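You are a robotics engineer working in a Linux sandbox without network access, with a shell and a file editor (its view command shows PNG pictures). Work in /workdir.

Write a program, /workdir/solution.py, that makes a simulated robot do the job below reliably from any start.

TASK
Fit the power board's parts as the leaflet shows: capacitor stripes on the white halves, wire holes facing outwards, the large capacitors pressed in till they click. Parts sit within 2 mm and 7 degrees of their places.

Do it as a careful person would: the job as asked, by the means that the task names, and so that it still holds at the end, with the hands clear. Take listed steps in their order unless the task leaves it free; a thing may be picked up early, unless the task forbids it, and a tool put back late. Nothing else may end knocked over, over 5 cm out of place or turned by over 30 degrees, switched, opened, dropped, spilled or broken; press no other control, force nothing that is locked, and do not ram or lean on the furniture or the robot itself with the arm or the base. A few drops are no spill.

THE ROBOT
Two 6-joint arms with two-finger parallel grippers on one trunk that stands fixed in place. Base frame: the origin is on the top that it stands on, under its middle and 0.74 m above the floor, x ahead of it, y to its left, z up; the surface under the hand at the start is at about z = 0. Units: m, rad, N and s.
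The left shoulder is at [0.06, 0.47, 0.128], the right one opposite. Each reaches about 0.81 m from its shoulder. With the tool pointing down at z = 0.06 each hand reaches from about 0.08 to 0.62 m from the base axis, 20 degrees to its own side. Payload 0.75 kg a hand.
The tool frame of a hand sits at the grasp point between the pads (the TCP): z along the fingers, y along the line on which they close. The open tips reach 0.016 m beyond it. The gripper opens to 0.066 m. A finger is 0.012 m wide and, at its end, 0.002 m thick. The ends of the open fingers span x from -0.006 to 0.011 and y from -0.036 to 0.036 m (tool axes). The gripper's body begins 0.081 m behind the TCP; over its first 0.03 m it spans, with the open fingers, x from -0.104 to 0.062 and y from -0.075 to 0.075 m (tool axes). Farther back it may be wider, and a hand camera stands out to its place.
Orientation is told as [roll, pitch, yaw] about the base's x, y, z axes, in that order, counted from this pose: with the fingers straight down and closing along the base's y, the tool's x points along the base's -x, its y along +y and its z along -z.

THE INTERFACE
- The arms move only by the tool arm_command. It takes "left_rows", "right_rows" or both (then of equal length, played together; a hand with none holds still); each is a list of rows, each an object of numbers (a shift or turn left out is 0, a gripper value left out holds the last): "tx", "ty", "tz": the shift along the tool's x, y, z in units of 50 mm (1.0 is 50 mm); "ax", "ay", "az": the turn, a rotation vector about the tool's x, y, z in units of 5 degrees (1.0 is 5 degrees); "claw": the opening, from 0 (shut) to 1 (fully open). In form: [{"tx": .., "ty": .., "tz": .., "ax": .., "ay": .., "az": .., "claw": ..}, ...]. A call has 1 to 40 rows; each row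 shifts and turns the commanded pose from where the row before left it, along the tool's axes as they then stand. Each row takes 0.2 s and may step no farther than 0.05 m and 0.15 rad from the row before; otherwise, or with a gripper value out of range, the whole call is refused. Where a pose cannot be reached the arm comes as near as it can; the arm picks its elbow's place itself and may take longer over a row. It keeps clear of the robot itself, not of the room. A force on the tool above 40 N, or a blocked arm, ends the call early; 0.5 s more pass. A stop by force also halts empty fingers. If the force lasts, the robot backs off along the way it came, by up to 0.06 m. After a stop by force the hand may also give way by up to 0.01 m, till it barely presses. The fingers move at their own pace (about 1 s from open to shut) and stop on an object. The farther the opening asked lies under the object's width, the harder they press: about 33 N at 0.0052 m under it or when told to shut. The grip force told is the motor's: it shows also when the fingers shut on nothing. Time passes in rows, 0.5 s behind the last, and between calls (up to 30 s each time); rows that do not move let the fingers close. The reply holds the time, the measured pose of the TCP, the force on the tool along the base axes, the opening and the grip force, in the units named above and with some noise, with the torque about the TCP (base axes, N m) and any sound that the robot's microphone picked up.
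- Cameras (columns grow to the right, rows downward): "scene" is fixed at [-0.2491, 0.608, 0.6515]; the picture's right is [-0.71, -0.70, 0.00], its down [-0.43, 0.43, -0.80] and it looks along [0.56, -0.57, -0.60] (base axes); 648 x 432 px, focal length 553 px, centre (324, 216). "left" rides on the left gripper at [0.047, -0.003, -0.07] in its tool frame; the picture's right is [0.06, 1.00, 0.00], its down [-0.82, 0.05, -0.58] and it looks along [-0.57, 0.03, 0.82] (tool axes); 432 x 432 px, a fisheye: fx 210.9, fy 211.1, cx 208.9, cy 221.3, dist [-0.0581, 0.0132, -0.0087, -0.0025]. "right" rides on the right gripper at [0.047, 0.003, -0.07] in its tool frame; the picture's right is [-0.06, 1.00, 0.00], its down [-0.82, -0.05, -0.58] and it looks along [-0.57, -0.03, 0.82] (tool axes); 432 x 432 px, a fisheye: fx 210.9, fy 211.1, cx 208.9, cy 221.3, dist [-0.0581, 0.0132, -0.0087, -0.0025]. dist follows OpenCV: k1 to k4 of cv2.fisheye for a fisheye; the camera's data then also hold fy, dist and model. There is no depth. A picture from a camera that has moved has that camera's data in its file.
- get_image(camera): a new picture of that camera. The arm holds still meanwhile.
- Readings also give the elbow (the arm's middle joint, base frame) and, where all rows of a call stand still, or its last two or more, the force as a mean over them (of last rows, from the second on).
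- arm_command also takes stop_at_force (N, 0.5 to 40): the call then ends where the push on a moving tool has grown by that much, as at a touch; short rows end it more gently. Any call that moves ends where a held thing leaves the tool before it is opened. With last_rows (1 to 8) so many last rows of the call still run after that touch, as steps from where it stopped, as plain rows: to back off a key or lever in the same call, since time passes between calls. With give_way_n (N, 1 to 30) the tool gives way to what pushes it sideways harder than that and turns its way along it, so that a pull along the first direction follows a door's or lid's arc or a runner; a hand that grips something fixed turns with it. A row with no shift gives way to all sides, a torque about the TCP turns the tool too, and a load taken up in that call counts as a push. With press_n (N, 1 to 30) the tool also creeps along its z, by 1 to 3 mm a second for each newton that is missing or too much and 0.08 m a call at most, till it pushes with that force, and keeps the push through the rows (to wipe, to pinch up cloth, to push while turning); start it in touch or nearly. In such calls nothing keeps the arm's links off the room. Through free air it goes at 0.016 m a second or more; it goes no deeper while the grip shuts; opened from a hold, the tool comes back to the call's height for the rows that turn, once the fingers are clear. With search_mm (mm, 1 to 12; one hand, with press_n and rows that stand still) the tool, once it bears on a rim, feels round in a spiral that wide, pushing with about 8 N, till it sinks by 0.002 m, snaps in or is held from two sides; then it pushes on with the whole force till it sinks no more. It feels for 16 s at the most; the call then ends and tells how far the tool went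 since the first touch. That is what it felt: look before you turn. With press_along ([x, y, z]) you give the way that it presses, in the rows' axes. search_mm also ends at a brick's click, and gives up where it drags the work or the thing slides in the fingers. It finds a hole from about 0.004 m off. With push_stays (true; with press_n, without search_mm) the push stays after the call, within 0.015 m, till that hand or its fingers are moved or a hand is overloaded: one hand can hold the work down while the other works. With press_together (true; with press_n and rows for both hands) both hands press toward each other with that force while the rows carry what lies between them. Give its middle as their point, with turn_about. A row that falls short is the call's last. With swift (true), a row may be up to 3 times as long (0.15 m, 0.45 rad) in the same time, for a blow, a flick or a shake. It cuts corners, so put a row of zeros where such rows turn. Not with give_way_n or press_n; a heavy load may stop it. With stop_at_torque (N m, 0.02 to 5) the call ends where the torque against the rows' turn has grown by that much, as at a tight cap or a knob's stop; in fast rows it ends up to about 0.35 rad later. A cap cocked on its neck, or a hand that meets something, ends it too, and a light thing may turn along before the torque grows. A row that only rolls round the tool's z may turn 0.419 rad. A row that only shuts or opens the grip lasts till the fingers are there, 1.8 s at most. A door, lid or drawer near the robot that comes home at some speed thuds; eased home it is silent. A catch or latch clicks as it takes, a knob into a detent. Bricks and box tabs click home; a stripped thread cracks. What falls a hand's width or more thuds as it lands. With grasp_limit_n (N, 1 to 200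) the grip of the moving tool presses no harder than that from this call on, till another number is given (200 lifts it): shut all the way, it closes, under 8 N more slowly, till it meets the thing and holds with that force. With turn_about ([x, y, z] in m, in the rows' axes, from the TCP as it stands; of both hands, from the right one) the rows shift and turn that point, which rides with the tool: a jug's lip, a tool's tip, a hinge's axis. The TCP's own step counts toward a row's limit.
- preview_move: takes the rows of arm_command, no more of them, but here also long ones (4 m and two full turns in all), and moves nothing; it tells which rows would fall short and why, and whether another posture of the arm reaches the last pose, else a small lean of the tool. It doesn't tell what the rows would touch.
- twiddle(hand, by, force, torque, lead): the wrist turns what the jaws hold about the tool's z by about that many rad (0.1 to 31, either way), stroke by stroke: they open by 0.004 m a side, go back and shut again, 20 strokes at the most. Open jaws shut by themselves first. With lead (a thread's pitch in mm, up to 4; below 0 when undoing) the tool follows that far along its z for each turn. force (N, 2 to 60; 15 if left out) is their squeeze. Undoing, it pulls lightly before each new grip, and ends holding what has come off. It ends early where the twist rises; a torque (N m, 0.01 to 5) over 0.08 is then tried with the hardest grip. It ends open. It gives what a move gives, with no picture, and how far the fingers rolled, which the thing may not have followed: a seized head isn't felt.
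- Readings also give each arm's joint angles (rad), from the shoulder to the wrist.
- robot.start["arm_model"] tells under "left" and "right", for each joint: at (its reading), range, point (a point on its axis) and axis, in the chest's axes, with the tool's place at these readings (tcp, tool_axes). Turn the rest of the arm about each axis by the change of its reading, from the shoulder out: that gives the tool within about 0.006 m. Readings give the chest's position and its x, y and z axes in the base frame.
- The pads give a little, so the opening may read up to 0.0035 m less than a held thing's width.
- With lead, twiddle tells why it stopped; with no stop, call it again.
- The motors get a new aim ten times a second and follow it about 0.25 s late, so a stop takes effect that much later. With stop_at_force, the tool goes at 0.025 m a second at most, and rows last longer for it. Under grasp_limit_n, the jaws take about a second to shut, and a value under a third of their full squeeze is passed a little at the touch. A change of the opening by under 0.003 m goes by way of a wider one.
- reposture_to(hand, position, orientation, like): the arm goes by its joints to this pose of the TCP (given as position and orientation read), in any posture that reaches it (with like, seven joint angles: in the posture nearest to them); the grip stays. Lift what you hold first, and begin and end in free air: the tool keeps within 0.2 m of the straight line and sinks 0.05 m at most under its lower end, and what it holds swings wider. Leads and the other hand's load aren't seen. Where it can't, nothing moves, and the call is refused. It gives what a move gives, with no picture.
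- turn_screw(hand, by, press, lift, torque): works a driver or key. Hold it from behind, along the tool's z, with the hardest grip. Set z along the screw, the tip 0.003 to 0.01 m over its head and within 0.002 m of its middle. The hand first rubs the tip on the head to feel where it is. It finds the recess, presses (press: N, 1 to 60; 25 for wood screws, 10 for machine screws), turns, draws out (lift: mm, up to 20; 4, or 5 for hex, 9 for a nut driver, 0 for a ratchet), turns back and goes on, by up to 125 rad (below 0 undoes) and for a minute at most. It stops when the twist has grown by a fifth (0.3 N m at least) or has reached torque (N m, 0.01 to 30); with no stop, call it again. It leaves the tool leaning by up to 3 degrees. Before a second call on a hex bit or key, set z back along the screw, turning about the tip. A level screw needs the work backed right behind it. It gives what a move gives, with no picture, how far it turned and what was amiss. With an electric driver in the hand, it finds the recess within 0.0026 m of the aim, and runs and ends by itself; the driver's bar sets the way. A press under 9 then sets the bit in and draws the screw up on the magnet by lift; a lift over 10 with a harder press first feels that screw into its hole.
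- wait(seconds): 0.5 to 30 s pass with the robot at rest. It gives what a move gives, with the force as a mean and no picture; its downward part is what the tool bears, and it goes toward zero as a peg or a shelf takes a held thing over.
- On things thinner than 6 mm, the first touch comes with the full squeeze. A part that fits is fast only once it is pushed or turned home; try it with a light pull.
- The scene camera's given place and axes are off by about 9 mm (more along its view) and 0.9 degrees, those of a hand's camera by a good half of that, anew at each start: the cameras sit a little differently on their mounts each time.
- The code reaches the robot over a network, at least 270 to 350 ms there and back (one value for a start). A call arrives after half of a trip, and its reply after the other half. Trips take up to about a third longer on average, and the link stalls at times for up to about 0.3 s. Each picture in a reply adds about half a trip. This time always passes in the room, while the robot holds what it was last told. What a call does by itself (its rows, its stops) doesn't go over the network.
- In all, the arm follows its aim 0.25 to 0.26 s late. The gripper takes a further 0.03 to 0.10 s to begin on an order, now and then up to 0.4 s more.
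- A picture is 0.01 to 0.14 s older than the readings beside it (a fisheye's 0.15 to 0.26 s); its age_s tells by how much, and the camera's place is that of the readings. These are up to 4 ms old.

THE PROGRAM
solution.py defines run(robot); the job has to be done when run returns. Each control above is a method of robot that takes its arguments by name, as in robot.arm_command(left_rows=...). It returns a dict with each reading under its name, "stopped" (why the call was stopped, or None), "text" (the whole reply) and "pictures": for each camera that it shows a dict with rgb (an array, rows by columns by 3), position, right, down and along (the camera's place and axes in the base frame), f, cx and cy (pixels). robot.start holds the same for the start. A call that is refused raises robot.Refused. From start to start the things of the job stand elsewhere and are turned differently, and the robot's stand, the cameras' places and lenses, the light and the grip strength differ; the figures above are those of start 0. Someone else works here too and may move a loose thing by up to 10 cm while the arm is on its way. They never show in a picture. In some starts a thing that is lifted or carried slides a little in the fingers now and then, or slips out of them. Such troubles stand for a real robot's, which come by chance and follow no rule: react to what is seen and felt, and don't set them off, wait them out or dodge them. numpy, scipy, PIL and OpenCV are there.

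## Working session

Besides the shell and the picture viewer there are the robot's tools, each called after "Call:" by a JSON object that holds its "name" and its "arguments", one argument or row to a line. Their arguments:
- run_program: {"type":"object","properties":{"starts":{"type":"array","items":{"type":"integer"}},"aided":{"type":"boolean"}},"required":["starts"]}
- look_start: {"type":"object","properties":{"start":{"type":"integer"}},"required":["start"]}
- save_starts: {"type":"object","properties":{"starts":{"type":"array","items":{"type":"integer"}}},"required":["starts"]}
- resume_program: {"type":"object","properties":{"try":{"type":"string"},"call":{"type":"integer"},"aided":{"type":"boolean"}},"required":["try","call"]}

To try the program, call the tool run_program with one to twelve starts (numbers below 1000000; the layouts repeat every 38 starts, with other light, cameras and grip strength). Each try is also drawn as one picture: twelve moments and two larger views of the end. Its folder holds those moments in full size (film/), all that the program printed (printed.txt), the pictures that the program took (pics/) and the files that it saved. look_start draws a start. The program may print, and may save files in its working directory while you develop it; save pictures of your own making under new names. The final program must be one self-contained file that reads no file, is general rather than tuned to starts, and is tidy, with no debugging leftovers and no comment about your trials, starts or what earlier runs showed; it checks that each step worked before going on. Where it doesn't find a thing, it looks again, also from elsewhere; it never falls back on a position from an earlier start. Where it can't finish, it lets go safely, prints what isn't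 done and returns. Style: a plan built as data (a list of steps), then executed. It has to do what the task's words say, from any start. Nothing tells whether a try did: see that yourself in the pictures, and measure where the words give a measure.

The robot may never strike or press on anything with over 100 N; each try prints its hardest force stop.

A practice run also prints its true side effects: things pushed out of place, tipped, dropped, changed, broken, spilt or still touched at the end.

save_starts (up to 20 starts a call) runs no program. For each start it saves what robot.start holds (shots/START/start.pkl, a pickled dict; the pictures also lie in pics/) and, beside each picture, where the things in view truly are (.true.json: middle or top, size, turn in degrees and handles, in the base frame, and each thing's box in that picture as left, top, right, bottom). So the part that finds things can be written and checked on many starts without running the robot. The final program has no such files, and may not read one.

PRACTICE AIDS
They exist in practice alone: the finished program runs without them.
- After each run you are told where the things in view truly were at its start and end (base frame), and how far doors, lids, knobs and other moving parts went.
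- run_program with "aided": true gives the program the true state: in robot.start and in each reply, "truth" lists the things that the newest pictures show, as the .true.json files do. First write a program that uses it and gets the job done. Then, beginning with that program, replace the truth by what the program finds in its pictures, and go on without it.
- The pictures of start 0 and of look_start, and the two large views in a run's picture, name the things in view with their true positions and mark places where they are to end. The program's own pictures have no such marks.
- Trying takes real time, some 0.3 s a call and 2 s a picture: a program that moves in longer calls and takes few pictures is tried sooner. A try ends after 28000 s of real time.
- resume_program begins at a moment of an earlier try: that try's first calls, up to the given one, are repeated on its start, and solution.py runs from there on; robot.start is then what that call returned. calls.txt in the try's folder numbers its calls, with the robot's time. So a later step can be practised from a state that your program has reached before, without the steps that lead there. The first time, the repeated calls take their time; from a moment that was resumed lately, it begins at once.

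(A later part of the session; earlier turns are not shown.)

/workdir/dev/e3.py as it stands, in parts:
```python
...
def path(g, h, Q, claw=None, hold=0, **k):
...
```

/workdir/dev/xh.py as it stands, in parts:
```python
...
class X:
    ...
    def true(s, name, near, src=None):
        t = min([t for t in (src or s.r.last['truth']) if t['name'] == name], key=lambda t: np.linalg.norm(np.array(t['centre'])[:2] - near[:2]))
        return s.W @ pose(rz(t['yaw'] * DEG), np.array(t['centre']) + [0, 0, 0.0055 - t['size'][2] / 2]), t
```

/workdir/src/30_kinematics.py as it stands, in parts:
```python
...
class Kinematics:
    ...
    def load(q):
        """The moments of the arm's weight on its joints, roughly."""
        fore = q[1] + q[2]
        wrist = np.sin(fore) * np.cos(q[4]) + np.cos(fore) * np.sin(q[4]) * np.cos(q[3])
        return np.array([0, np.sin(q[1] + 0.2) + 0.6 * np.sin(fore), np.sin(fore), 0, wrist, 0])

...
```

```bash
cd /workdir; cat src/50_survey.py src/65_grasps.py
```

```text
# ---------------------------------------------------------------- finding things on the table

BLOCK_TOP = 0.012
FAINT, SURE = 0.03, 0.22
HALF_TURNS = np.array([AXES, rz(np.pi), rx(np.pi), ry(np.pi)])
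SPINS = np.array([flip @ spin for flip in HALF_TURNS[::2] for spin in ROUND])
FLAT = np.array([spin @ R for R in (AXES, rx(np.pi), *(r(a * DEG) for r in (rx, ry) for a in (90, -90)))
                 for spin in ROUND])
ASLANT = np.array([heading @ ry(tilt * DEG) @ spin
                   for spin in ROUND[:12:2] for tilt in (20, 45, 70, 90) for heading in ROUND[::2]])
HOLDER = (box((-120, 120), (-72, 72), (-22, 0.5))
          + box((-120, -98), (-72, 72), (0, 6)) + box((98, 120), (-72, 72), (0, 6)))
STAND = prism(rectangle((0, 195), (-211, 211), 0), rectangle((128, 195), (-211, 211), 267))

# The colours by which the parts stand out from the table.
DARK = ["buzzer", "choke", "heat sink", "large capacitor"]
SIGNS = {
    ("yellow",): ["film capacitor"],
    ("sky",): ["screw terminal"],
    ("blue",): ["transformer"],
    ("purple",): ["small capacitor"],
    ("bright",): ["power relay"],
    ("black", "copper"): DARK,
}


def alike(name):
    """The kinds that have the same colour as this one."""
    return next(names for names in SIGNS.values() if name in names)


def speck(point):
    return box((0, 1), (0, 1), (7, 8)).at(shift(*point[:2]))


def disc(radius, step, axes=(0, 1)):
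    """Shifts that fill a disc in the plane of two axes."""
    steps = np.arange(-round(radius / step), round(radius / step) + 1) * step
    return np.array([(a, b) for a in steps for b in steps if np.hypot(a, b) < radius + step / 2]) @ AXES[list(axes)]


def fit_resting(kind, glimpses, centre, floors):
    """The likeliest pose of a part that lies, stands or leans near a point."""
    R = FLAT[np.r_[0, 24, 96:120]] if kind.round else FLAT
    upright = R[R[:, 2, 2] > 0.9]
    sunk = [floor for floor in floors if floor > 0]
    heights = [floor + kind.lowest(R) for floor in floors]
    heights += [np.full(len(upright), floor + kind.middle[2]) for floor in sunk]
    R, heights = np.vstack([R] * len(floors) + [upright] * len(sunk)), np.concatenate(heights)
    flat = Fits(kind, glimpses, R, centre * [1, 1, 0] + heights[:, None] * UP, [0.02, 0.02, 0.5, 0.01, 0.01, 0.0007])
    flat.bonus = -20.0 * (R[:, 2, 2] < -0.9)
    flat.scan(disc(0.012, 0.002), 30).draw(3, 2).scan(disc(0.0045, 0.0015), 20).draw(2, 1.5).rank(1.5, 6)
    if kind.round:
        flat.vary(ROUND).draw(3, 2).rank(1.5, 10)
    flat.shake(4, 0.08, 0.0015).draw(2, 1.5, 1.2, 1).rank(1, 8)
    if flat.share[0] < -0.03:
        return flat
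    R = ASLANT[:36] if kind.round else ASLANT
    heights = min(floors) + kind.lowest(R)
    aslant = Fits(kind, glimpses, R, centre * [1, 1, 0] + heights[:, None] * UP, [0.5, 0.5, 0.5, 0.01, 0.01, 0.004])
    aslant.scan(disc(0.012, 0.002), 30).draw(5, 3, 2).scan(disc(0.0045, 0.0015), 20).draw(3, 2).rank(1.8, 3)
    aslant.vary(SPINS if kind.round else CUBE)
    aslant.bonus = -40.0 * (aslant.R[:, 2, 2] < -0.3)
    aslant.draw(3, 2).rank(1.5, 6).shake(5, 0.08, 0.002).draw(2.5, 1.5, 1.2, 1).rank(1, 8)
    return aslant if aslant.score[0] > 1.12 * abs(flat.score[0]) + 5 else flat


def fit_held(kind, glimpses, guess):
    """The likeliest pose of a part between the pads, in the tool's frame. It may have slid, or be reversed."""
    swings = np.array([ry(angle * DEG) @ guess[:3, :3] for angle in (0, -12, 12, -25, 25, -45, 45, 90)])
    fits = Fits(kind, glimpses, swings, moved(guess, kind.middle) * [1, 0, 1], [0.1, 0.2, 0.1, 0.005, 0.0007, 0.006])
    fits.vary(HALF_TURNS[::2] if kind.round else HALF_TURNS).shake(2, 0, 0)
    fits.strayed[:, 6:9] = np.random.default_rng(0).normal(size=(len(fits.R), 3)) * 0.0015
    fits.scan(disc(0.008, 0.002, (0, 2)), 24).draw(6, 4, 3, 2).rank(1.8, 2)
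    for ways in (SPINS[::2], ROUND) if kind.round else (HALF_TURNS, HALF_TURNS[:2]):
        fits.vary(ways).draw(4, 3, 2).rank(1.5, 3)
        fits.shake(14, 0.07, (0.001, 0.001, 0.0035)).draw(5, 3, 2, 1.5).rank(1.2, 2)
    return fits.shake(8, 0.04, (0.0005, 0.0005, 0.0015)).draw(3, 2, 1.5, 1.2, 1, 0.8).rank(1, 4)


class Mosaic:
    """The table from above, put together from pictures on a level plane."""

    STEP = 0.0025
    XS, YS = np.arange(-0.08, 0.7, STEP), np.arange(-0.68, 0.58, STEP)

    def __init__(self, views, height):
        self.points = np.stack(np.broadcast_arrays(self.XS[:, None], self.YS, height), -1)
        self.views = views
        colours, weights = np.zeros(self.points.shape), np.zeros(self.points.shape[:2])
        for view in views:
            near = np.linalg.norm(self.points - view.pose[:3, 3], axis=-1) < 0.42
            points = self.points[near]
            weight = view.worth(points)
            colours[near] += weight[:, None] * sample(view.rgb.astype(np.float32), view.pixels(points)) / view.grey
            weights[near] += weight
        self.seen = weights > 0.1
        colours = np.where(self.seen[..., None], colours / np.maximum(weights, 0.1)[..., None], 1)
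        self.tint = tints(140 * colours, np.full(3, 140.0)).astype(np.float32)

    def blocks(self, colour):
        """The pose and half sizes (mm) of each big rectangle of a colour."""
        mask = cv2.morphologyEx((likeness(self.tint, colour) > 0.5).astype(np.uint8), cv2.MORPH_OPEN, np.ones((5, 5)))
        mask = cv2.morphologyEx(mask, cv2.MORPH_CLOSE, np.ones((3, 3)))
        for outline in cv2.findContours(mask, cv2.RETR_EXTERNAL, cv2.CHAIN_APPROX_SIMPLE)[0]:
            if cv2.contourArea(outline) * self.STEP ** 2 > 0.006:
                (x, y), sizes, angle = cv2.minAreaRect(np.ascontiguousarray(outline[..., ::-1]))
                middle = (self.XS[0] + x * self.STEP, self.YS[0] + y * self.STEP, 0)
                yield pose(rz(angle * DEG), middle), np.array(sizes) * self.STEP / MM / 2 + 1

    def stands(self):
        """The poses of the leaflets' stands, found by the edges of their pale feet."""
        light = cv2.GaussianBlur(self.tint[..., 0], (0, 0), 1)
        pale = cv2.dilate(light * (abs(self.tint[..., 1]) < 0.12), np.ones((7, 7))) > 0.12
        seen = cv2.erode(self.seen.astype(np.float32), np.ones((5, 5)))
        dy, dx = (np.clip(g, -0.05, 0.05) * seen * pale for g in slopes(light))
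        yaws, scores = np.arange(-6, 6.1, 0.5) * DEG, []
        for yaw in yaws:
            front, sides = np.zeros((2, 181, 181), np.float32)
            corners = np.array([(0.12, -0.21, 0), (0, -0.21, 0), (0, 0.21, 0), (0.12, 0.21, 0)]) @ rz(yaw).T
            ends = np.rint(corners[:, 1::-1] / self.STEP + 90).astype(int).tolist()
            for kernel, i, value in ((sides, 0, 1), (front, 1, 1), (sides, 2, -1)):
                cv2.line(kernel, ends[i], ends[i + 1], value)
            scores.append(sum(cv2.filter2D(g, -1, k, borderType=cv2.BORDER_CONSTANT)
                              for g, k in ((dx, front), (dy, sides))))
        scores = np.array(scores) * ((self.XS > 0.42) & (self.XS < 0.62))[:, None]
        while scores.max() > 2:
            k, i, j = np.unravel_index(scores.argmax(), scores.shape)
            yield pose(rz(yaws[k]), (self.XS[i], self.YS[j], 0))
            scores[..., abs(self.YS - self.YS[j]) < 0.48] = 0

    def sign(self, colours):
        """How much each place looks like one of these colours. All that isn't pink amid pink counts as black."""
        signs = [likeness(self.tint, colour) for colour in colours]
        if "black" in colours:
            pink = cv2.GaussianBlur(likeness(self.tint, "pink"), (0, 0), 0.7)
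            signs.append(cv2.morphologyEx(pink, cv2.MORPH_BLACKHAT, np.ones((15, 15))))
        return cv2.morphologyEx(np.max(signs, 0), cv2.MORPH_TOPHAT, np.ones((27, 27)))

    def oddness(self):
        """How much each place differs from its surroundings, whatever its colour."""
        total, weights, small = 0, 0.1, np.ones((3, 3))
        for view in self.views:
            rgb, weight = sample(view.rgb, view.pixels(self.points)), np.sqrt(view.worth(self.points))
            tint = tints(rgb, view.grey)
            unlike = np.linalg.norm((tint - tints(cv2.medianBlur(rgb, 25), view.grey)) / (0.35, 0.15, 0.15), axis=-1)
            odd = cv2.morphologyEx(np.minimum(unlike, 1) * (1 - likeness(tint, "pink")), cv2.MORPH_OPEN, small)
            total, weights = total + weight * odd, weights + weight
        return cv2.morphologyEx(total / weights, cv2.MORPH_OPEN, small)

    def peaks(self, sign):
        """The points at which a sign is strong, and stronger than round about."""
        sign = cv2.GaussianBlur(sign, (0, 0), 2)
        return self.points[(sign == cv2.dilate(sign, np.ones((11, 11)))) & (sign > 0.4)]


def find_fixtures(views):
    """The parts' blocks, and the solid things on which no part of this job lies."""
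    mosaic = Mosaic(views, BLOCK_TOP)
    blocks = together(box((-a, a), (-b, b), (0, 12)).at(M) for M, (a, b) in mosaic.blocks("pink"))
    foreign = together(STAND.at(M) for M in Mosaic(views, 0.003).stands())
    for M, (a, b) in mosaic.blocks("steel blue"):
        foreign += (box((-a, a), (-b, b), (0, 12)) + box((12 - a, a - 12), (12 - b, b - 12), (0, 42))).at(M)
    return blocks, foreign


def best_views(views, point, count):
    """Good pictures of a point that look from different sides."""
    worth = np.array([view.worth(point[None])[0] for view in views])
    sights = unit(np.array([point - view.pose[:3, 3] for view in views]))
    chosen = []
    while len(chosen) < count and worth.max() > 0.5:
        chosen.append(views[worth.argmax()])
        worth = worth * np.minimum(np.arccos(np.minimum(sights @ sights[worth.argmax()], 1)) / 0.5, 1) ** 2
    return chosen


def likelihood(fits):
    """How sure the best guess is. A shadow has a dark part's colour, but lacks its edges."""
    return fits.share[0] * (min(fits.outlined[0] / 0.55, 1) if fits.kind.name in DARK else 1)


def identify(views, point, names, floors, blockers=Solids()):
    """The part near a point: the likeliest of these kinds, with the odds of each."""
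    lenience = 2 if floors == [BOARD_TOP] else 1
    glimpses = [Glimpse(view, point, 0.046, MM, blockers=blockers, lenience=lenience) for view in views]
    options = [fit_resting(KINDS[name], glimpses, point, floors) for name in names]
    best = max(options, key=lambda fits: fits.score[0] * fits.outlined[0] ** 2)
    part = Part(best.kind, best.pose())
    part.odds = {fits.kind.name: likelihood(fits) * (1 if fits is best else 0.7) for fits in options}
    return part


def find_parts(views, wanted, floors_at, solid):
    """All that may be one of the wanted parts (a count for each kind).

    If too few show by their colours, all odd spots are tried. floors_at tells the heights on which a part may lie
    at a point. No part reaches into what is solid.
    """
    def options_at(points, names):
        sights = ((best_views(views, point, 3), point) for point in points if names and floors_at(point))
        parts = (identify(chosen, point, names, floors_at(point)) for chosen, point in sights if chosen)
        return [part for part in parts if part.certainty > FAINT and floors_at(part.centre)
                and column(4, (-1, 1)).at(shift(*part.centre)).gap(solid) > 0]

    def distinct(options):
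        kept = []
        for part in sorted(options, key=lambda part: -part.certainty * np.sqrt(part.kind.radius)):
            if part.solids().gap(together(other.solids() for other in kept)) > -0.004:
                kept.append(part)
        return kept

    low, high = Mosaic(views, 0.014), Mosaic(views, 0.027)
    found = distinct(part for colours, names in SIGNS.items() for part in options_at(
        low.peaks(np.maximum(low.sign(colours), high.sign(colours))), [name for name in names if name in wanted]))
    clear = [part for part in found if part.certainty > SURE]
    missing = [name for name, count in wanted.items() if sum(part.kind.name == name for part in clear) < count]
    taken = together(part.solids() for part in clear)
    odd = [point for point in low.peaks(low.oddness()) if taken.gap(speck(point)) > 0.008] if missing else []
    found = distinct(found + options_at(odd, missing))
    least = {name: 0.55 * sorted([0.0] * 9 + [part.odds.get(name, 0) for part in found])[-max(count, 1)]
             for name, count in wanted.items()}
    return [part for part in found if any(odds > least[name] for name, odds in part.odds.items())]


# ---------------------------------------------------------------- ways to hold a part

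STAND_OFF = shift(z=-0.04)
LIFTED = shift(z=0.046)
PAD_POINTS = np.array([(x, 0, z) for x in (1, 5, 9) for z in (15, 11, 7, 3, -1, -5)]) * MM


@dataclass(eq=False)
class Grasp:
    """The tool's pose in a part's frame, the part's width between the pads, and how poor a hold that is."""
    pose: np.ndarray
    width: float
    cost: float = 0.0
    plain: bool = False
    made: bool = False

    @cached_property
    def shut(self):
        return hand(self.width).at(self.pose)

    @cached_property
    def ajar(self):
        return hand(self.width + 0.009).at(self.pose)


def make_grasp(kind, spin, aside, lean, flip, height, back):
    """Fingers that close along a spin of the part's x, lean about that line, and stop short of a point in it."""
    across, side, _ = rz(spin * DEG).T
    width, depth = kind.size[:2] if kind.round else abs(np.array([across, side])) @ kind.size
    along = -np.cos(lean * DEG) * UP - np.sin(lean * DEG) * side
    R = np.stack([np.cross(flip * across, along), flip * across, along], 1)
    G = pose(R, UP * height + side * aside - along * back - R @ PAD)
    pad = moved(G, PAD_POINTS)
    touching = (abs(pad @ side) < (0.005 if kind.round else depth / 2)) & (pad[:, 2] > 0) & (pad[:, 2] < kind.shoulder)
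    cost = 1 - touching.mean() + back / (0.005 if kind.round else 0.02) + max(height - 0.012, 0) / 0.05
    return Grasp(G, width, cost, plain=spin % 90 == 0 and lean % 45 == 0)


@lru_cache(maxsize=1)
def grasps_of(kind):
    """Ways to hold a kind of part. Each is a list of grasps that reach less and less far over it."""
    margin = min(0.005, kind.shoulder - 0.0112)
    heights = np.linspace(margin, kind.shoulder - margin, max(3, 2 + int(kind.shoulder / 0.015)))
    return [[make_grasp(kind, *grip, lean, flip, height, back * MM) for back in (0, 1.2, 2.4, 3.6)]
            for grip in kind.grips() for lean in range(-180, 180, 15) for flip in (1, -1) for height in heights]


def tilt_of(tool):
    return np.arccos(np.clip(-tool[2, 2], -1, 1))


def crowding(room, enough):
    """The cost of having less than enough room."""
    return 2 * max(0.0, 1 - room / enough) ** 2


def strain(q):
    """The cost of a posture that is near the end of a joint's range."""
    return 0.5 * (np.maximum(0, 1 - np.minimum(q - EASY_LOW, EASY_HIGH - q) / 0.25) ** 2).sum()


@dataclass
class Hold:
    """An arm's grasp in a chain from hand to hand, with the cost so far."""
    cost: float
    arm: Arm
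    grasp: Grasp
    before: "Hold" = None
    opening: float = 0.0

    def chain(self):
        return (self.before.chain() if self.before else []) + [self]


class Route:
    """Finds the holds, from hand to hand, that bring a part from where it is to its place."""

    def __init__(self, cell, part, goals=()):
        self.cell, self.part = cell, part
        self.passing, self.least_room = 3.0 + 1.5 * part.passes, 0.001 + 0.0015 * min(part.troubles, 2)
        self.fixed = TABLE + POST + cell.fixtures + together(other.solids() for other in cell.parts if other.fitted)
        self.others = together(other.solids() for other in cell.parts if other.loose and other is not part)
        self.spin = np.eye(4)
        if part.kind.round:
            closing = part.pose[1, :3] if part.holder else np.cross(part.pose[2, :3], UP)
            self.spin = pose(rz(np.arctan2(closing[1], closing[0])))
        self.goals = [goal @ self.spin for goal in goals]
        self.rest = shift(z=-part.foot * (abs(part.foot) < 0.004)) @ part.pose @ self.spin

    def picking(self, arm, grasp):
        """The hold that picks the part up in this way, or None."""
        tool = self.rest @ grasp.pose
        if tilt_of(tool) > 55 * DEG or fingers(grasp.width + 0.007).at(tool).bounds[0][:, 2].min() < 0.0012:
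            return None
        postures = [arm.reach(M, grasp.width + 0.009) for M in (tool, tool @ STAND_OFF, LIFTED @ tool)]
        if any(q is None for q in postures):
            return None
        cost = grasp.cost + 0.8 * (tilt_of(tool) / (45 * DEG)) ** 2 + strain(postures[0])
        tried = (apart(M, tool) for M in self.cell.tried)
        cost += 2 * sum(distance < 0.03 and angle < 25 * DEG for distance, angle in tried)
        options = []
        for margin, penalty in ((0.006, 0), (0.003, 0.5)):
            opening = grasp.width + 2 * margin
            front = arm.bodies(postures[0], hand(opening))[0]
            firm, loose = front.gap(self.fixed[1:] + arm.base), front.gap(self.others)
            firm = min(firm, *(arm.leeway(q, opening) - 0.001 for q in postures))
            if firm > 0.0008 and loose > -0.003:
                total = cost + penalty + crowding(firm, 0.003) + crowding(loose, 0.003)
                options.append(Hold(total, arm, grasp, None, opening))
            if min(firm, loose) > 0.003:
                break
        return min(options, key=lambda hold: hold.cost, default=None)

    def placing(self, arm, grasp):
        """The cost of fitting the part with this grasp, and the part's pose for it. A grasp once made may be worse."""
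        options = [(np.inf, None)]
        for goal in self.goals:
            tool = shift(z=0.003 * grasp.made) @ goal @ grasp.pose
            q = arm.reach(tool) if tilt_of(tool) < (48 + 7 * grasp.made) * DEG else None
            if q is not None and all(arm.reach(M) is not None for M in (LIFTED @ tool, tool @ STAND_OFF)):
                room = clearance(arm, q, hand(grasp.width + 0.005), self.fixed + self.others)
                if room > 0.0005:
                    cost = 3.5 * (tilt_of(tool) / (45 * DEG)) ** 2 + crowding(room, 0.004) + strain(q)
                    options.append((cost, goal @ inverse(self.spin)))
        return min(options, key=lambda option: option[0])

    def starts(self):
        """The holds to begin with, the best first."""
        if self.part.holder:
            arm = self.part.holder
            return [Hold(0.0, arm, Grasp(inverse(self.part.pose @ self.spin), arm.opening + MM, made=True))]
        holds = [next(filter(None, (self.picking(arm, grasp) for grasp in grasps)), None)
                 for arm in self.cell.arms for grasps in grasps_of(self.part.kind)]
        return sorted(filter(None, holds), key=lambda hold: hold.cost)

    def passed(self, holds, arm, grasp):
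        """The hold that takes the part over from the best of these holds, or None."""
        best = None
        for hold in holds:
            cost = hold.cost + self.passing + grasp.cost
            if best and cost >= best.cost:
                break
            parallel = hold.grasp.pose[:3, 2] @ grasp.pose[:3, 2]
            if hold.arm is not arm and parallel < 0.3:
                room = hold.grasp.shut.gap(grasp.ajar)
                room = room if room < self.least_room else min(room, hold.grasp.ajar.gap(grasp.shut))
                cost += crowding(room, 0.006) + parallel ** 2
                if room > self.least_room and (not best or cost < best.cost):
                    best = Hold(cost, arm, grasp, hold, grasp.width + 0.009)
        return best

    def find(self):
        """The cheapest chain of up to three holds, or an empty one."""
        holds, grasps = self.starts(), [grasps[0] for grasps in grasps_of(self.part.kind)]
        cost, best = min(((hold.cost + self.placing(hold.arm, hold.grasp)[0], hold) for hold in holds),
                         key=lambda option: option[0], default=(np.inf, None))
        ends = None
        for passes in (1, 2):
            if not holds or cost < holds[0].cost + self.passing + 0.5:
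                break
            ends = ends or sorted(((self.placing(arm, grasp)[0] + grasp.cost, arm, grasp)
                                   for arm in self.cell.arms for grasp in grasps), key=lambda end: end[0])
            for rest, arm, grasp in ends:
                last = self.passed([hold for hold in holds if hold.cost + self.passing + rest < cost], arm, grasp)
                if last and last.cost - grasp.cost + rest < cost:
                    cost, best = last.cost - grasp.cost + rest, last
            if passes == 1 and cost > holds[0].cost + 2 * self.passing + 1:
                holds = [self.passed(holds[:60], arm, grasp)
                         for arm in self.cell.arms for grasp in grasps if grasp.plain]
                holds = sorted(filter(None, holds), key=lambda hold: hold.cost)
            else:
                break
        return best.chain() if np.isfinite(cost) else []
```

```bash
cd /workdir; ls runs/032_start137/pics | head -8; ls runs/032_start137/pics | tail -4; cat runs/032_start137/pics/$(ls runs/032_start137/pics | grep json | sed -n 5p); echo; grep -v -E "arm_command$|get_image$" runs/032_start137/calls.txt | head -40; echo; grep -v -E "arm_command$|get_image$" runs/032_start121/calls.txt | head -40; python - <<'E'
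import json,glob
for f in glob.glob('/workdir/shots/23/pics/*.true.json'):
    d=json.load(open(f)); d=d if isinstance(d,list) else d.get('things',d)
    for t in d:
        if 'sink' in t['name'] or 'narrow' in t['name']: print(f[-20:],t)
E
```

```text
000_left.json
000_left.png
000_right.json
000_right.png
000_scene.json
000_scene.png
006_scene.json
006_scene.png
994_right.json
994_right.png
998_left.json
998_left.png
{"position": [0.2412, 0.0064, 0.2079], "right": [-0.7434, 0.6458, -0.1739], "down": [0.5468, 0.7367, 0.398], "along": [0.3851, 0.2008, -0.9008], "f": 210.9, "cx": 208.9, "cy": 221.3, "fy": 211.1, "dist": [-0.0581, 0.0132, -0.0087, -0.0025], "model": "fisheye", "age_s": 0.191}
1 0.9 s reposture_to
2 2.0 s reposture_to
654 1523.2 s reposture_to
655 1524.3 s reposture_to
678 1588.2 s reposture_to
679 1589.3 s reposture_to
702 1649.3 s reposture_to
703 1650.4 s reposture_to

1 0.9 s reposture_to
2 2.0 s reposture_to
325 806.1 s reposture_to
326 807.2 s reposture_to
485 1165.0 s reposture_to
486 1166.1 s reposture_to
511 1235.7 s reposture_to
512 1236.8 s reposture_to
700 1698.8 s reposture_to
701 1699.9 s reposture_to
1050 2562.9 s reposture_to
1051 2564.0 s reposture_to
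1087 2682.0 s reposture_to
1088 2683.1 s reposture_to
/000_scene.true.json {'name': 'heat sink', 'centre': [0.159, -0.215, 0.016], 'size': [0.035, 0.013, 0.044], 'yaw': 92.0, 'tilt': 90, 'foot_top_z': [0.009, 0.022], 'box': [350, 332, 370, 351]}
/000_scene.true.json {'name': 'narrow parts block', 'centre': [0.287, -0.192, 0.006], 'size': [0.06, 0.23, 0.012], 'yaw': -88.0, 'tilt': 0, 'foot_top_z': [0.0, 0.012], 'box': [353, 285, 435, 342]}
/000_right.true.json {'name': 'heat sink', 'centre': [0.159, -0.215, 0.016], 'size': [0.035, 0.013, 0.044], 'yaw': 92.0, 'tilt': 90, 'foot_top_z': [0.009, 0.022], 'box': [47, 60, 90, 104]}
/000_right.true.json {'name': 'narrow parts block', 'centre': [0.287, -0.192, 0.006], 'size': [0.06, 0.23, 0.012], 'yaw': -88.0, 'tilt': 0, 'foot_top_z': [0.0, 0.012], 'box': [44, 66, 138, 209]}
s/000_left.true.json {'name': 'heat sink', 'centre': [0.159, -0.215, 0.016], 'size': [0.035, 0.013, 0.044], 'yaw': 92.0, 'tilt': 90, 'foot_top_z': [0.009, 0.022]}
s/000_left.true.json {'name': 'narrow parts block', 'centre': [0.287, -0.192, 0.006], 'size': [0.06, 0.23, 0.012], 'yaw': -88.0, 'tilt': 0, 'foot_top_z': [0.0, 0.012], 'box': [-11, 88, 47, 197]}
```

```bash
cd /workdir; cat > dev/sheet.py <<'E'
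import sys,glob,os,cv2,numpy as np
def sheet(run,lo,hi,out,cols=5,size=320,pick=None):
    fs=sorted((int(os.path.basename(f).split('_')[0]),f) for f in glob.glob(f'/workdir/runs/{run}/pics/*.png'))
    fs=[(n,f) for n,f in fs if (n in pick if pick else lo<=n<=hi)]; ims=[]
    for n,f in fs:
        im=cv2.resize(cv2.imread(f),(size,size),interpolation=cv2.INTER_AREA if size<432 else cv2.INTER_CUBIC); cv2.putText(im,os.path.basename(f)[:-4],(2,14),0,0.5,(0,255,255),1); ims.append(im)
    while len(ims)%cols: ims.append(ims[0]*0)
    cv2.imwrite(out,np.vstack([np.hstack(ims[i:i+cols]) for i in range(0,len(ims),cols)])); print([n for n,_ in fs])
if __name__=='__main__': sheet(sys.argv[1],int(sys.argv[2]),int(sys.argv[3]),sys.argv[4],*map(int,sys.argv[5:]))
E
python dev/sheet.py 032_start137 640 735 tmp/a.png 6 300; python dev/sheet.py 032_start121 285 345 tmp/b.png 6 300; sed -n 640,730p runs/032_start137/calls.txt | awk '{printf "%s:%s:%s ",$1,$2,substr($4,1,3)}'; echo; sed -n 285,345p runs/032_start121/calls.txt | awk '{printf "%s:%s:%s ",$1,$2,substr($4,1,3)}'
```

```text
[650, 652, 654, 656, 658, 660, 662, 671, 672, 675, 677, 679, 682, 693, 695, 697, 700, 702, 715, 717, 719, 721, 723, 725, 727, 729]
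[291, 292, 295, 297, 299, 303, 319, 321, 323, 325, 329, 336, 338]
640:1487.8:arm 641:1488.2:get 642:1491.8:arm 643:1494.9:arm 644:1495.2:get 645:1508.2:arm 646:1508.5:get 647:1511.8:arm 648:1513.1:arm 649:1514.3:arm 650:1515.6:arm 651:1517.0:arm 652:1518.7:arm 653:1522.2:arm 654:1523.2:rep 655:1524.3:rep 656:1528.6:arm 657:1531.1:arm 658:1531.4:get 659:1533.4:arm 660:1533.8:get 661:1535.8:arm 662:1536.2:get 663:1538.0:arm 664:1538.4:get 665:1540.2:arm 666:1540.5:get 667:1558.1:arm 668:1558.4:get 669:1562.7:arm 670:1563.0:get 671:1575.7:arm 672:1576.0:get 673:1579.2:arm 674:1580.4:arm 675:1582.2:arm 676:1583.8:arm 677:1587.2:arm 678:1588.2:rep 679:1589.3:rep 680:1593.6:arm 681:1596.3:arm 682:1596.6:get 683:1598.7:arm 684:1599.0:get 685:1601.0:arm 686:1601.4:get 687:1603.2:arm 688:1603.5:get 689:1605.4:arm 690:1605.7:get 691:1619.6:arm 692:1619.9:get 693:1624.2:arm 694:1624.5:get 695:1637.8:arm 696:1638.1:get 697:1641.3:arm 698:1642.5:arm 699:1643.8:arm 700:1645.4:arm 701:1648.3:arm 702:1649.3:rep 703:1650.4:rep 704:1654.5:arm 705:1657.2:arm 706:1657.5:get 707:1659.5:arm 708:1659.9:get 709:1661.9:arm 710:1662.3:get 711:1664.1:arm 712:1664.5:get 713:1666.3:arm 714:1666.7:get 715:1679.5:arm 716:1679.9:get 717:1684.1:arm 718:1684.5:get 719:1690.9:arm 720:1691.3:get 721:1694.5:arm 722:1694.9:get 723:1703.8:arm 724:1704.1:get 725:1707.6:arm 726:1707.9:get 727:1715.6:arm 728:1717.7:arm 729:1718.0:get 730:1721.7:arm 
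285:697.2:get 286:702.0:arm 287:709.3:arm 288:709.7:get 289:712.5:arm 290:713.8:arm 291:715.1:arm 292:716.7:arm 293:725.9:arm 294:728.9:arm 295:729.3:get 296:733.4:arm 297:733.8:get 298:736.6:arm 299:737.9:arm 300:739.2:arm 301:740.8:arm 302:742.1:arm 303:743.7:arm 304:748.8:arm 305:754.9:arm 306:755.3:get 307:763.2:arm 308:763.6:get 309:766.4:arm 310:767.7:arm 311:768.9:arm 312:770.2:arm 313:771.5:arm 314:773.1:arm 315:779.2:arm 316:787.0:arm 317:792.3:arm 318:792.6:get 319:793.2:get 320:797.3:arm 321:797.7:get 322:801.8:arm 323:802.1:get 324:805.0:arm 325:806.1:rep 326:807.2:rep 327:812.3:arm 328:818.4:arm 329:821.9:arm 330:822.3:get 331:824.3:arm 332:824.7:get 333:826.7:arm 334:827.1:get 335:829.1:arm 336:829.5:get 337:833.1:arm 338:836.2:arm 339:836.6:get 340:849.7:arm 341:850.1:get 342:852.9:arm 343:853.3:get 344:855.5:arm 345:856.0:get 
```

View /workdir/tmp/a.png

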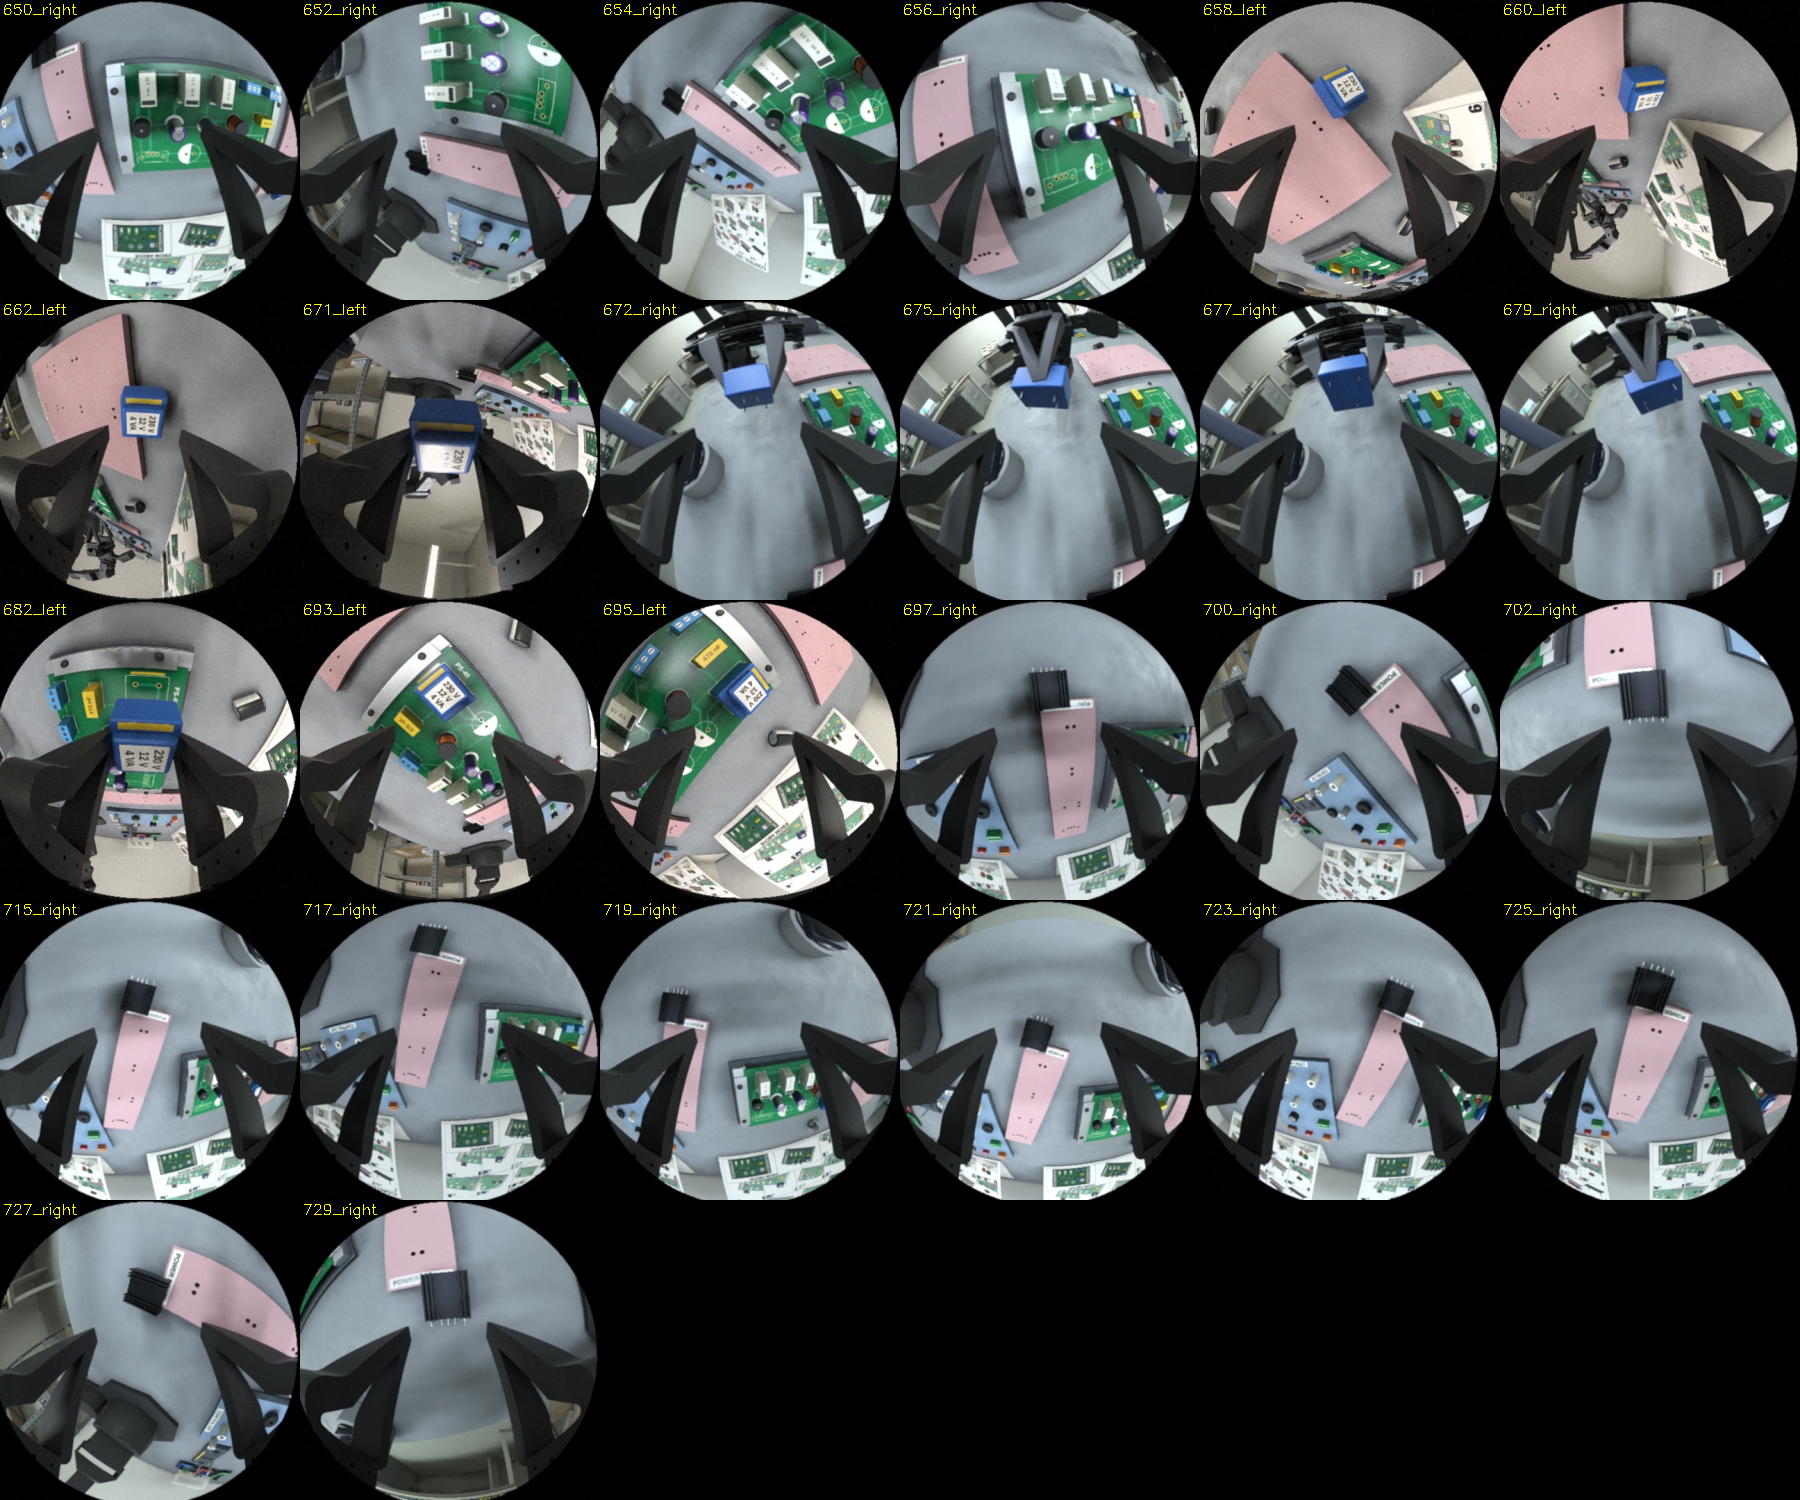

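View /workdir/tmp/b.png

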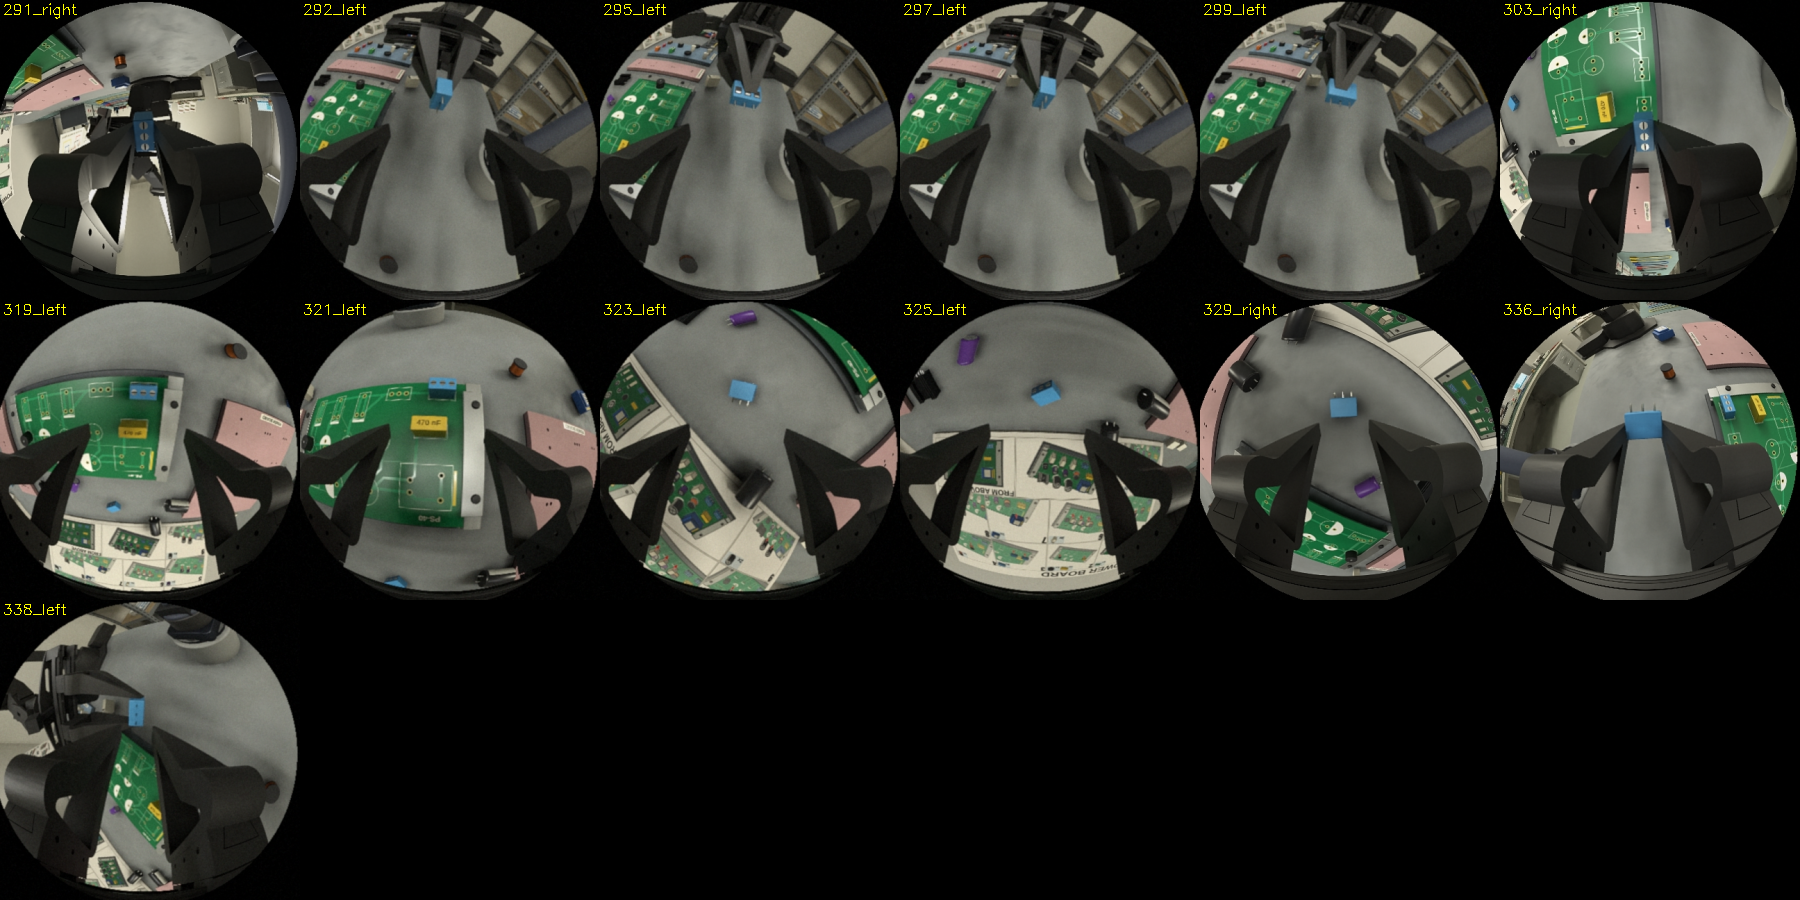

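```bash
cd /workdir; python dev/sheet.py 032_start121 336 392 tmp/b.png 6 300; cat src/46_kinds.py; grep -n -A22 "def heat_sink" src/45_models.py; python - <<'E'
import json,glob
for s in range(38):
    d=json.load(open(f'/workdir/shots/{s}/pics/000_scene.true.json')); d=d if isinstance(d,list) else d.get('things',d)
    seen={}
    for f in glob.glob(f'/workdir/shots/{s}/pics/*.true.json'):
        d=json.load(open(f)); d=d if isinstance(d,list) else d.get('things',d)
        for t in d: seen[(t['name'],tuple(t['centre']))]=t
    for t in seen.values():
        if t['name'] in ('buzzer','film capacitor','screw terminal','choke','small capacitor','power relay','transformer','heat sink','large capacitor') and t['foot_top_z'][0]>0.002 and t['tilt']>25: print(s,t['name'],t['centre'],t['yaw'],t['tilt'],t['foot_top_z'])
E
```

```text
[336, 338, 348, 350, 361, 362, 364, 366, 373, 375, 377, 379, 383, 385, 387, 389, 391]

UNPOLARISED = ("film capacitor", "buzzer", "choke")


class Kind:
    """One sort of part. Its frame lies in the middle of its underside, with the pins along -z."""

    def __init__(self, name):
        self.name, self.pins = name, pin_points(name)
        self.model = MODELS[name].pins(PINS[name])
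        self.round = not self.model.boxes
        self.turns = (0, 180) if name in UNPOLARISED else (0,)
        corners = np.array([[(-r, r), (-r, r), z] for r, *z in self.model.drums] + self.model.boxes)
        low, high = corners[..., 0].min(0), corners[..., 1].max(0)
        self.size, self.middle = (high - low) * MM, (high + low) / 2 * MM
        self.radius = np.linalg.norm(self.size) / 2
        self.shoulder = self.size[2] if self.round else self.model.boxes[0][2, 1] * MM
        spans = [(self.pins[:, i].min() / MM - 0.7, self.pins[:, i].max() / MM + 0.7) for i in (0, 1)]
        self.body = column(high[0], (0, high[2])) if self.round else box(*zip(low, high))
        self.solids = self.body + box(*spans, (-PIN_LENGTH, 0))

    def grips(self):
        """The spins of the lines along which fingers may close on it, each with how far aside from its middle."""
        if self.name == "heat sink":
            return [(0, 0.0), (90, -0.0135), (90, 0.0135)]
        return [(spin, 0.0) for spin in range(0, 180, 30 if self.round else 90)]

    def lowest(self, R):
        """How far the part reaches below its middle in each of these turns."""
        up = R[:, 2]
        reach = abs(up) @ self.size / 2
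        if self.round:
            reach = np.hypot(up[:, 0], up[:, 1]) * self.size[0] / 2 + abs(up[:, 2]) * self.size[2] / 2
        return np.maximum(reach, (up @ (self.middle + UP * PIN_DEPTH - self.pins).T).max(1))


KINDS = {name: Kind(name) for name in MODELS}


class Part:
    """A part with its pose: in the room, or in the tool frame of the arm that holds it."""

    def __init__(self, kind, pose):
        self.kind, self.pose, self.odds = kind, pose, {kind.name: 1.0}
        self.holder, self.fitted = None, False
        self.width, self.measured, self.passes, self.troubles = 0.0, False, 0, 0

    @property
    def loose(self):
        return not self.holder and not self.fitted

    @property
    def foot(self):
        """The height of its lowest point."""
        return self.centre[2] - self.kind.lowest(self.pose[None, :3, :3])[0]

    @property
    def certainty(self):
        return self.odds[self.kind.name]

    @property
    def centre(self):
        return moved(self.pose, self.kind.middle)

    def solids(self):
        return self.kind.solids.at(self.pose)
207:def heat_sink():
208-    model = Model(4).box((-17, 17), (-1.6, 1.6), (0, 37.6), "black").box((-8, 8), (-6.3, -1.6), (2.4, 22.4), "black")
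209-    for x in (-16.8, -13.5, -10.2, 10.2, 13.5, 16.8):
210-        model.box((x - 0.6, x + 0.6), (-6.3, 6.3), (0, 37.6), "black")
211-    for rows in model.lines:
212-        between_fins = (abs(rows[:, 0]) > 9) & (abs(rows[:, 0]) < 17.3)
213-        rows[between_fins, 12] *= 0.3
214-    return model.patch((-2.2, 2.2), -6.3, (14.3, 18.7), -1, "silver")
215-
216-
217-def transformer():
218-    model = Model(4).box((-20.1, 20.1), (-17.1, 17.1), (0, 21.8), "blue")
219-    model.box((-13.4, 13.4), (-15, 15), (21.8, 27.9), "blue").patch((-10.9, 10.9), (-12.4, 12.4), 27.9, 1, "label")
220-    return model.patch((-19.3, -15), (-13.4, 13.4), 21.8, 1, "yellow")
221-
222-
223-def relay():
224-    model = Model().box((-6.4, 6.4), (-14.5, 14.5), (0, 24.8), "cream")
225-    return model.patch((-5.1, 5.1), (9, 12.6), 24.8, 1, "black")
226-
227-
228-MODELS = {
229-    "film capacitor": Model().box((-13, 13), (-5.3, 5.3), (0, 18.9), "yellow"),
23 heat sink [0.159, -0.215, 0.016] 92.0 90 [0.009, 0.022]
```

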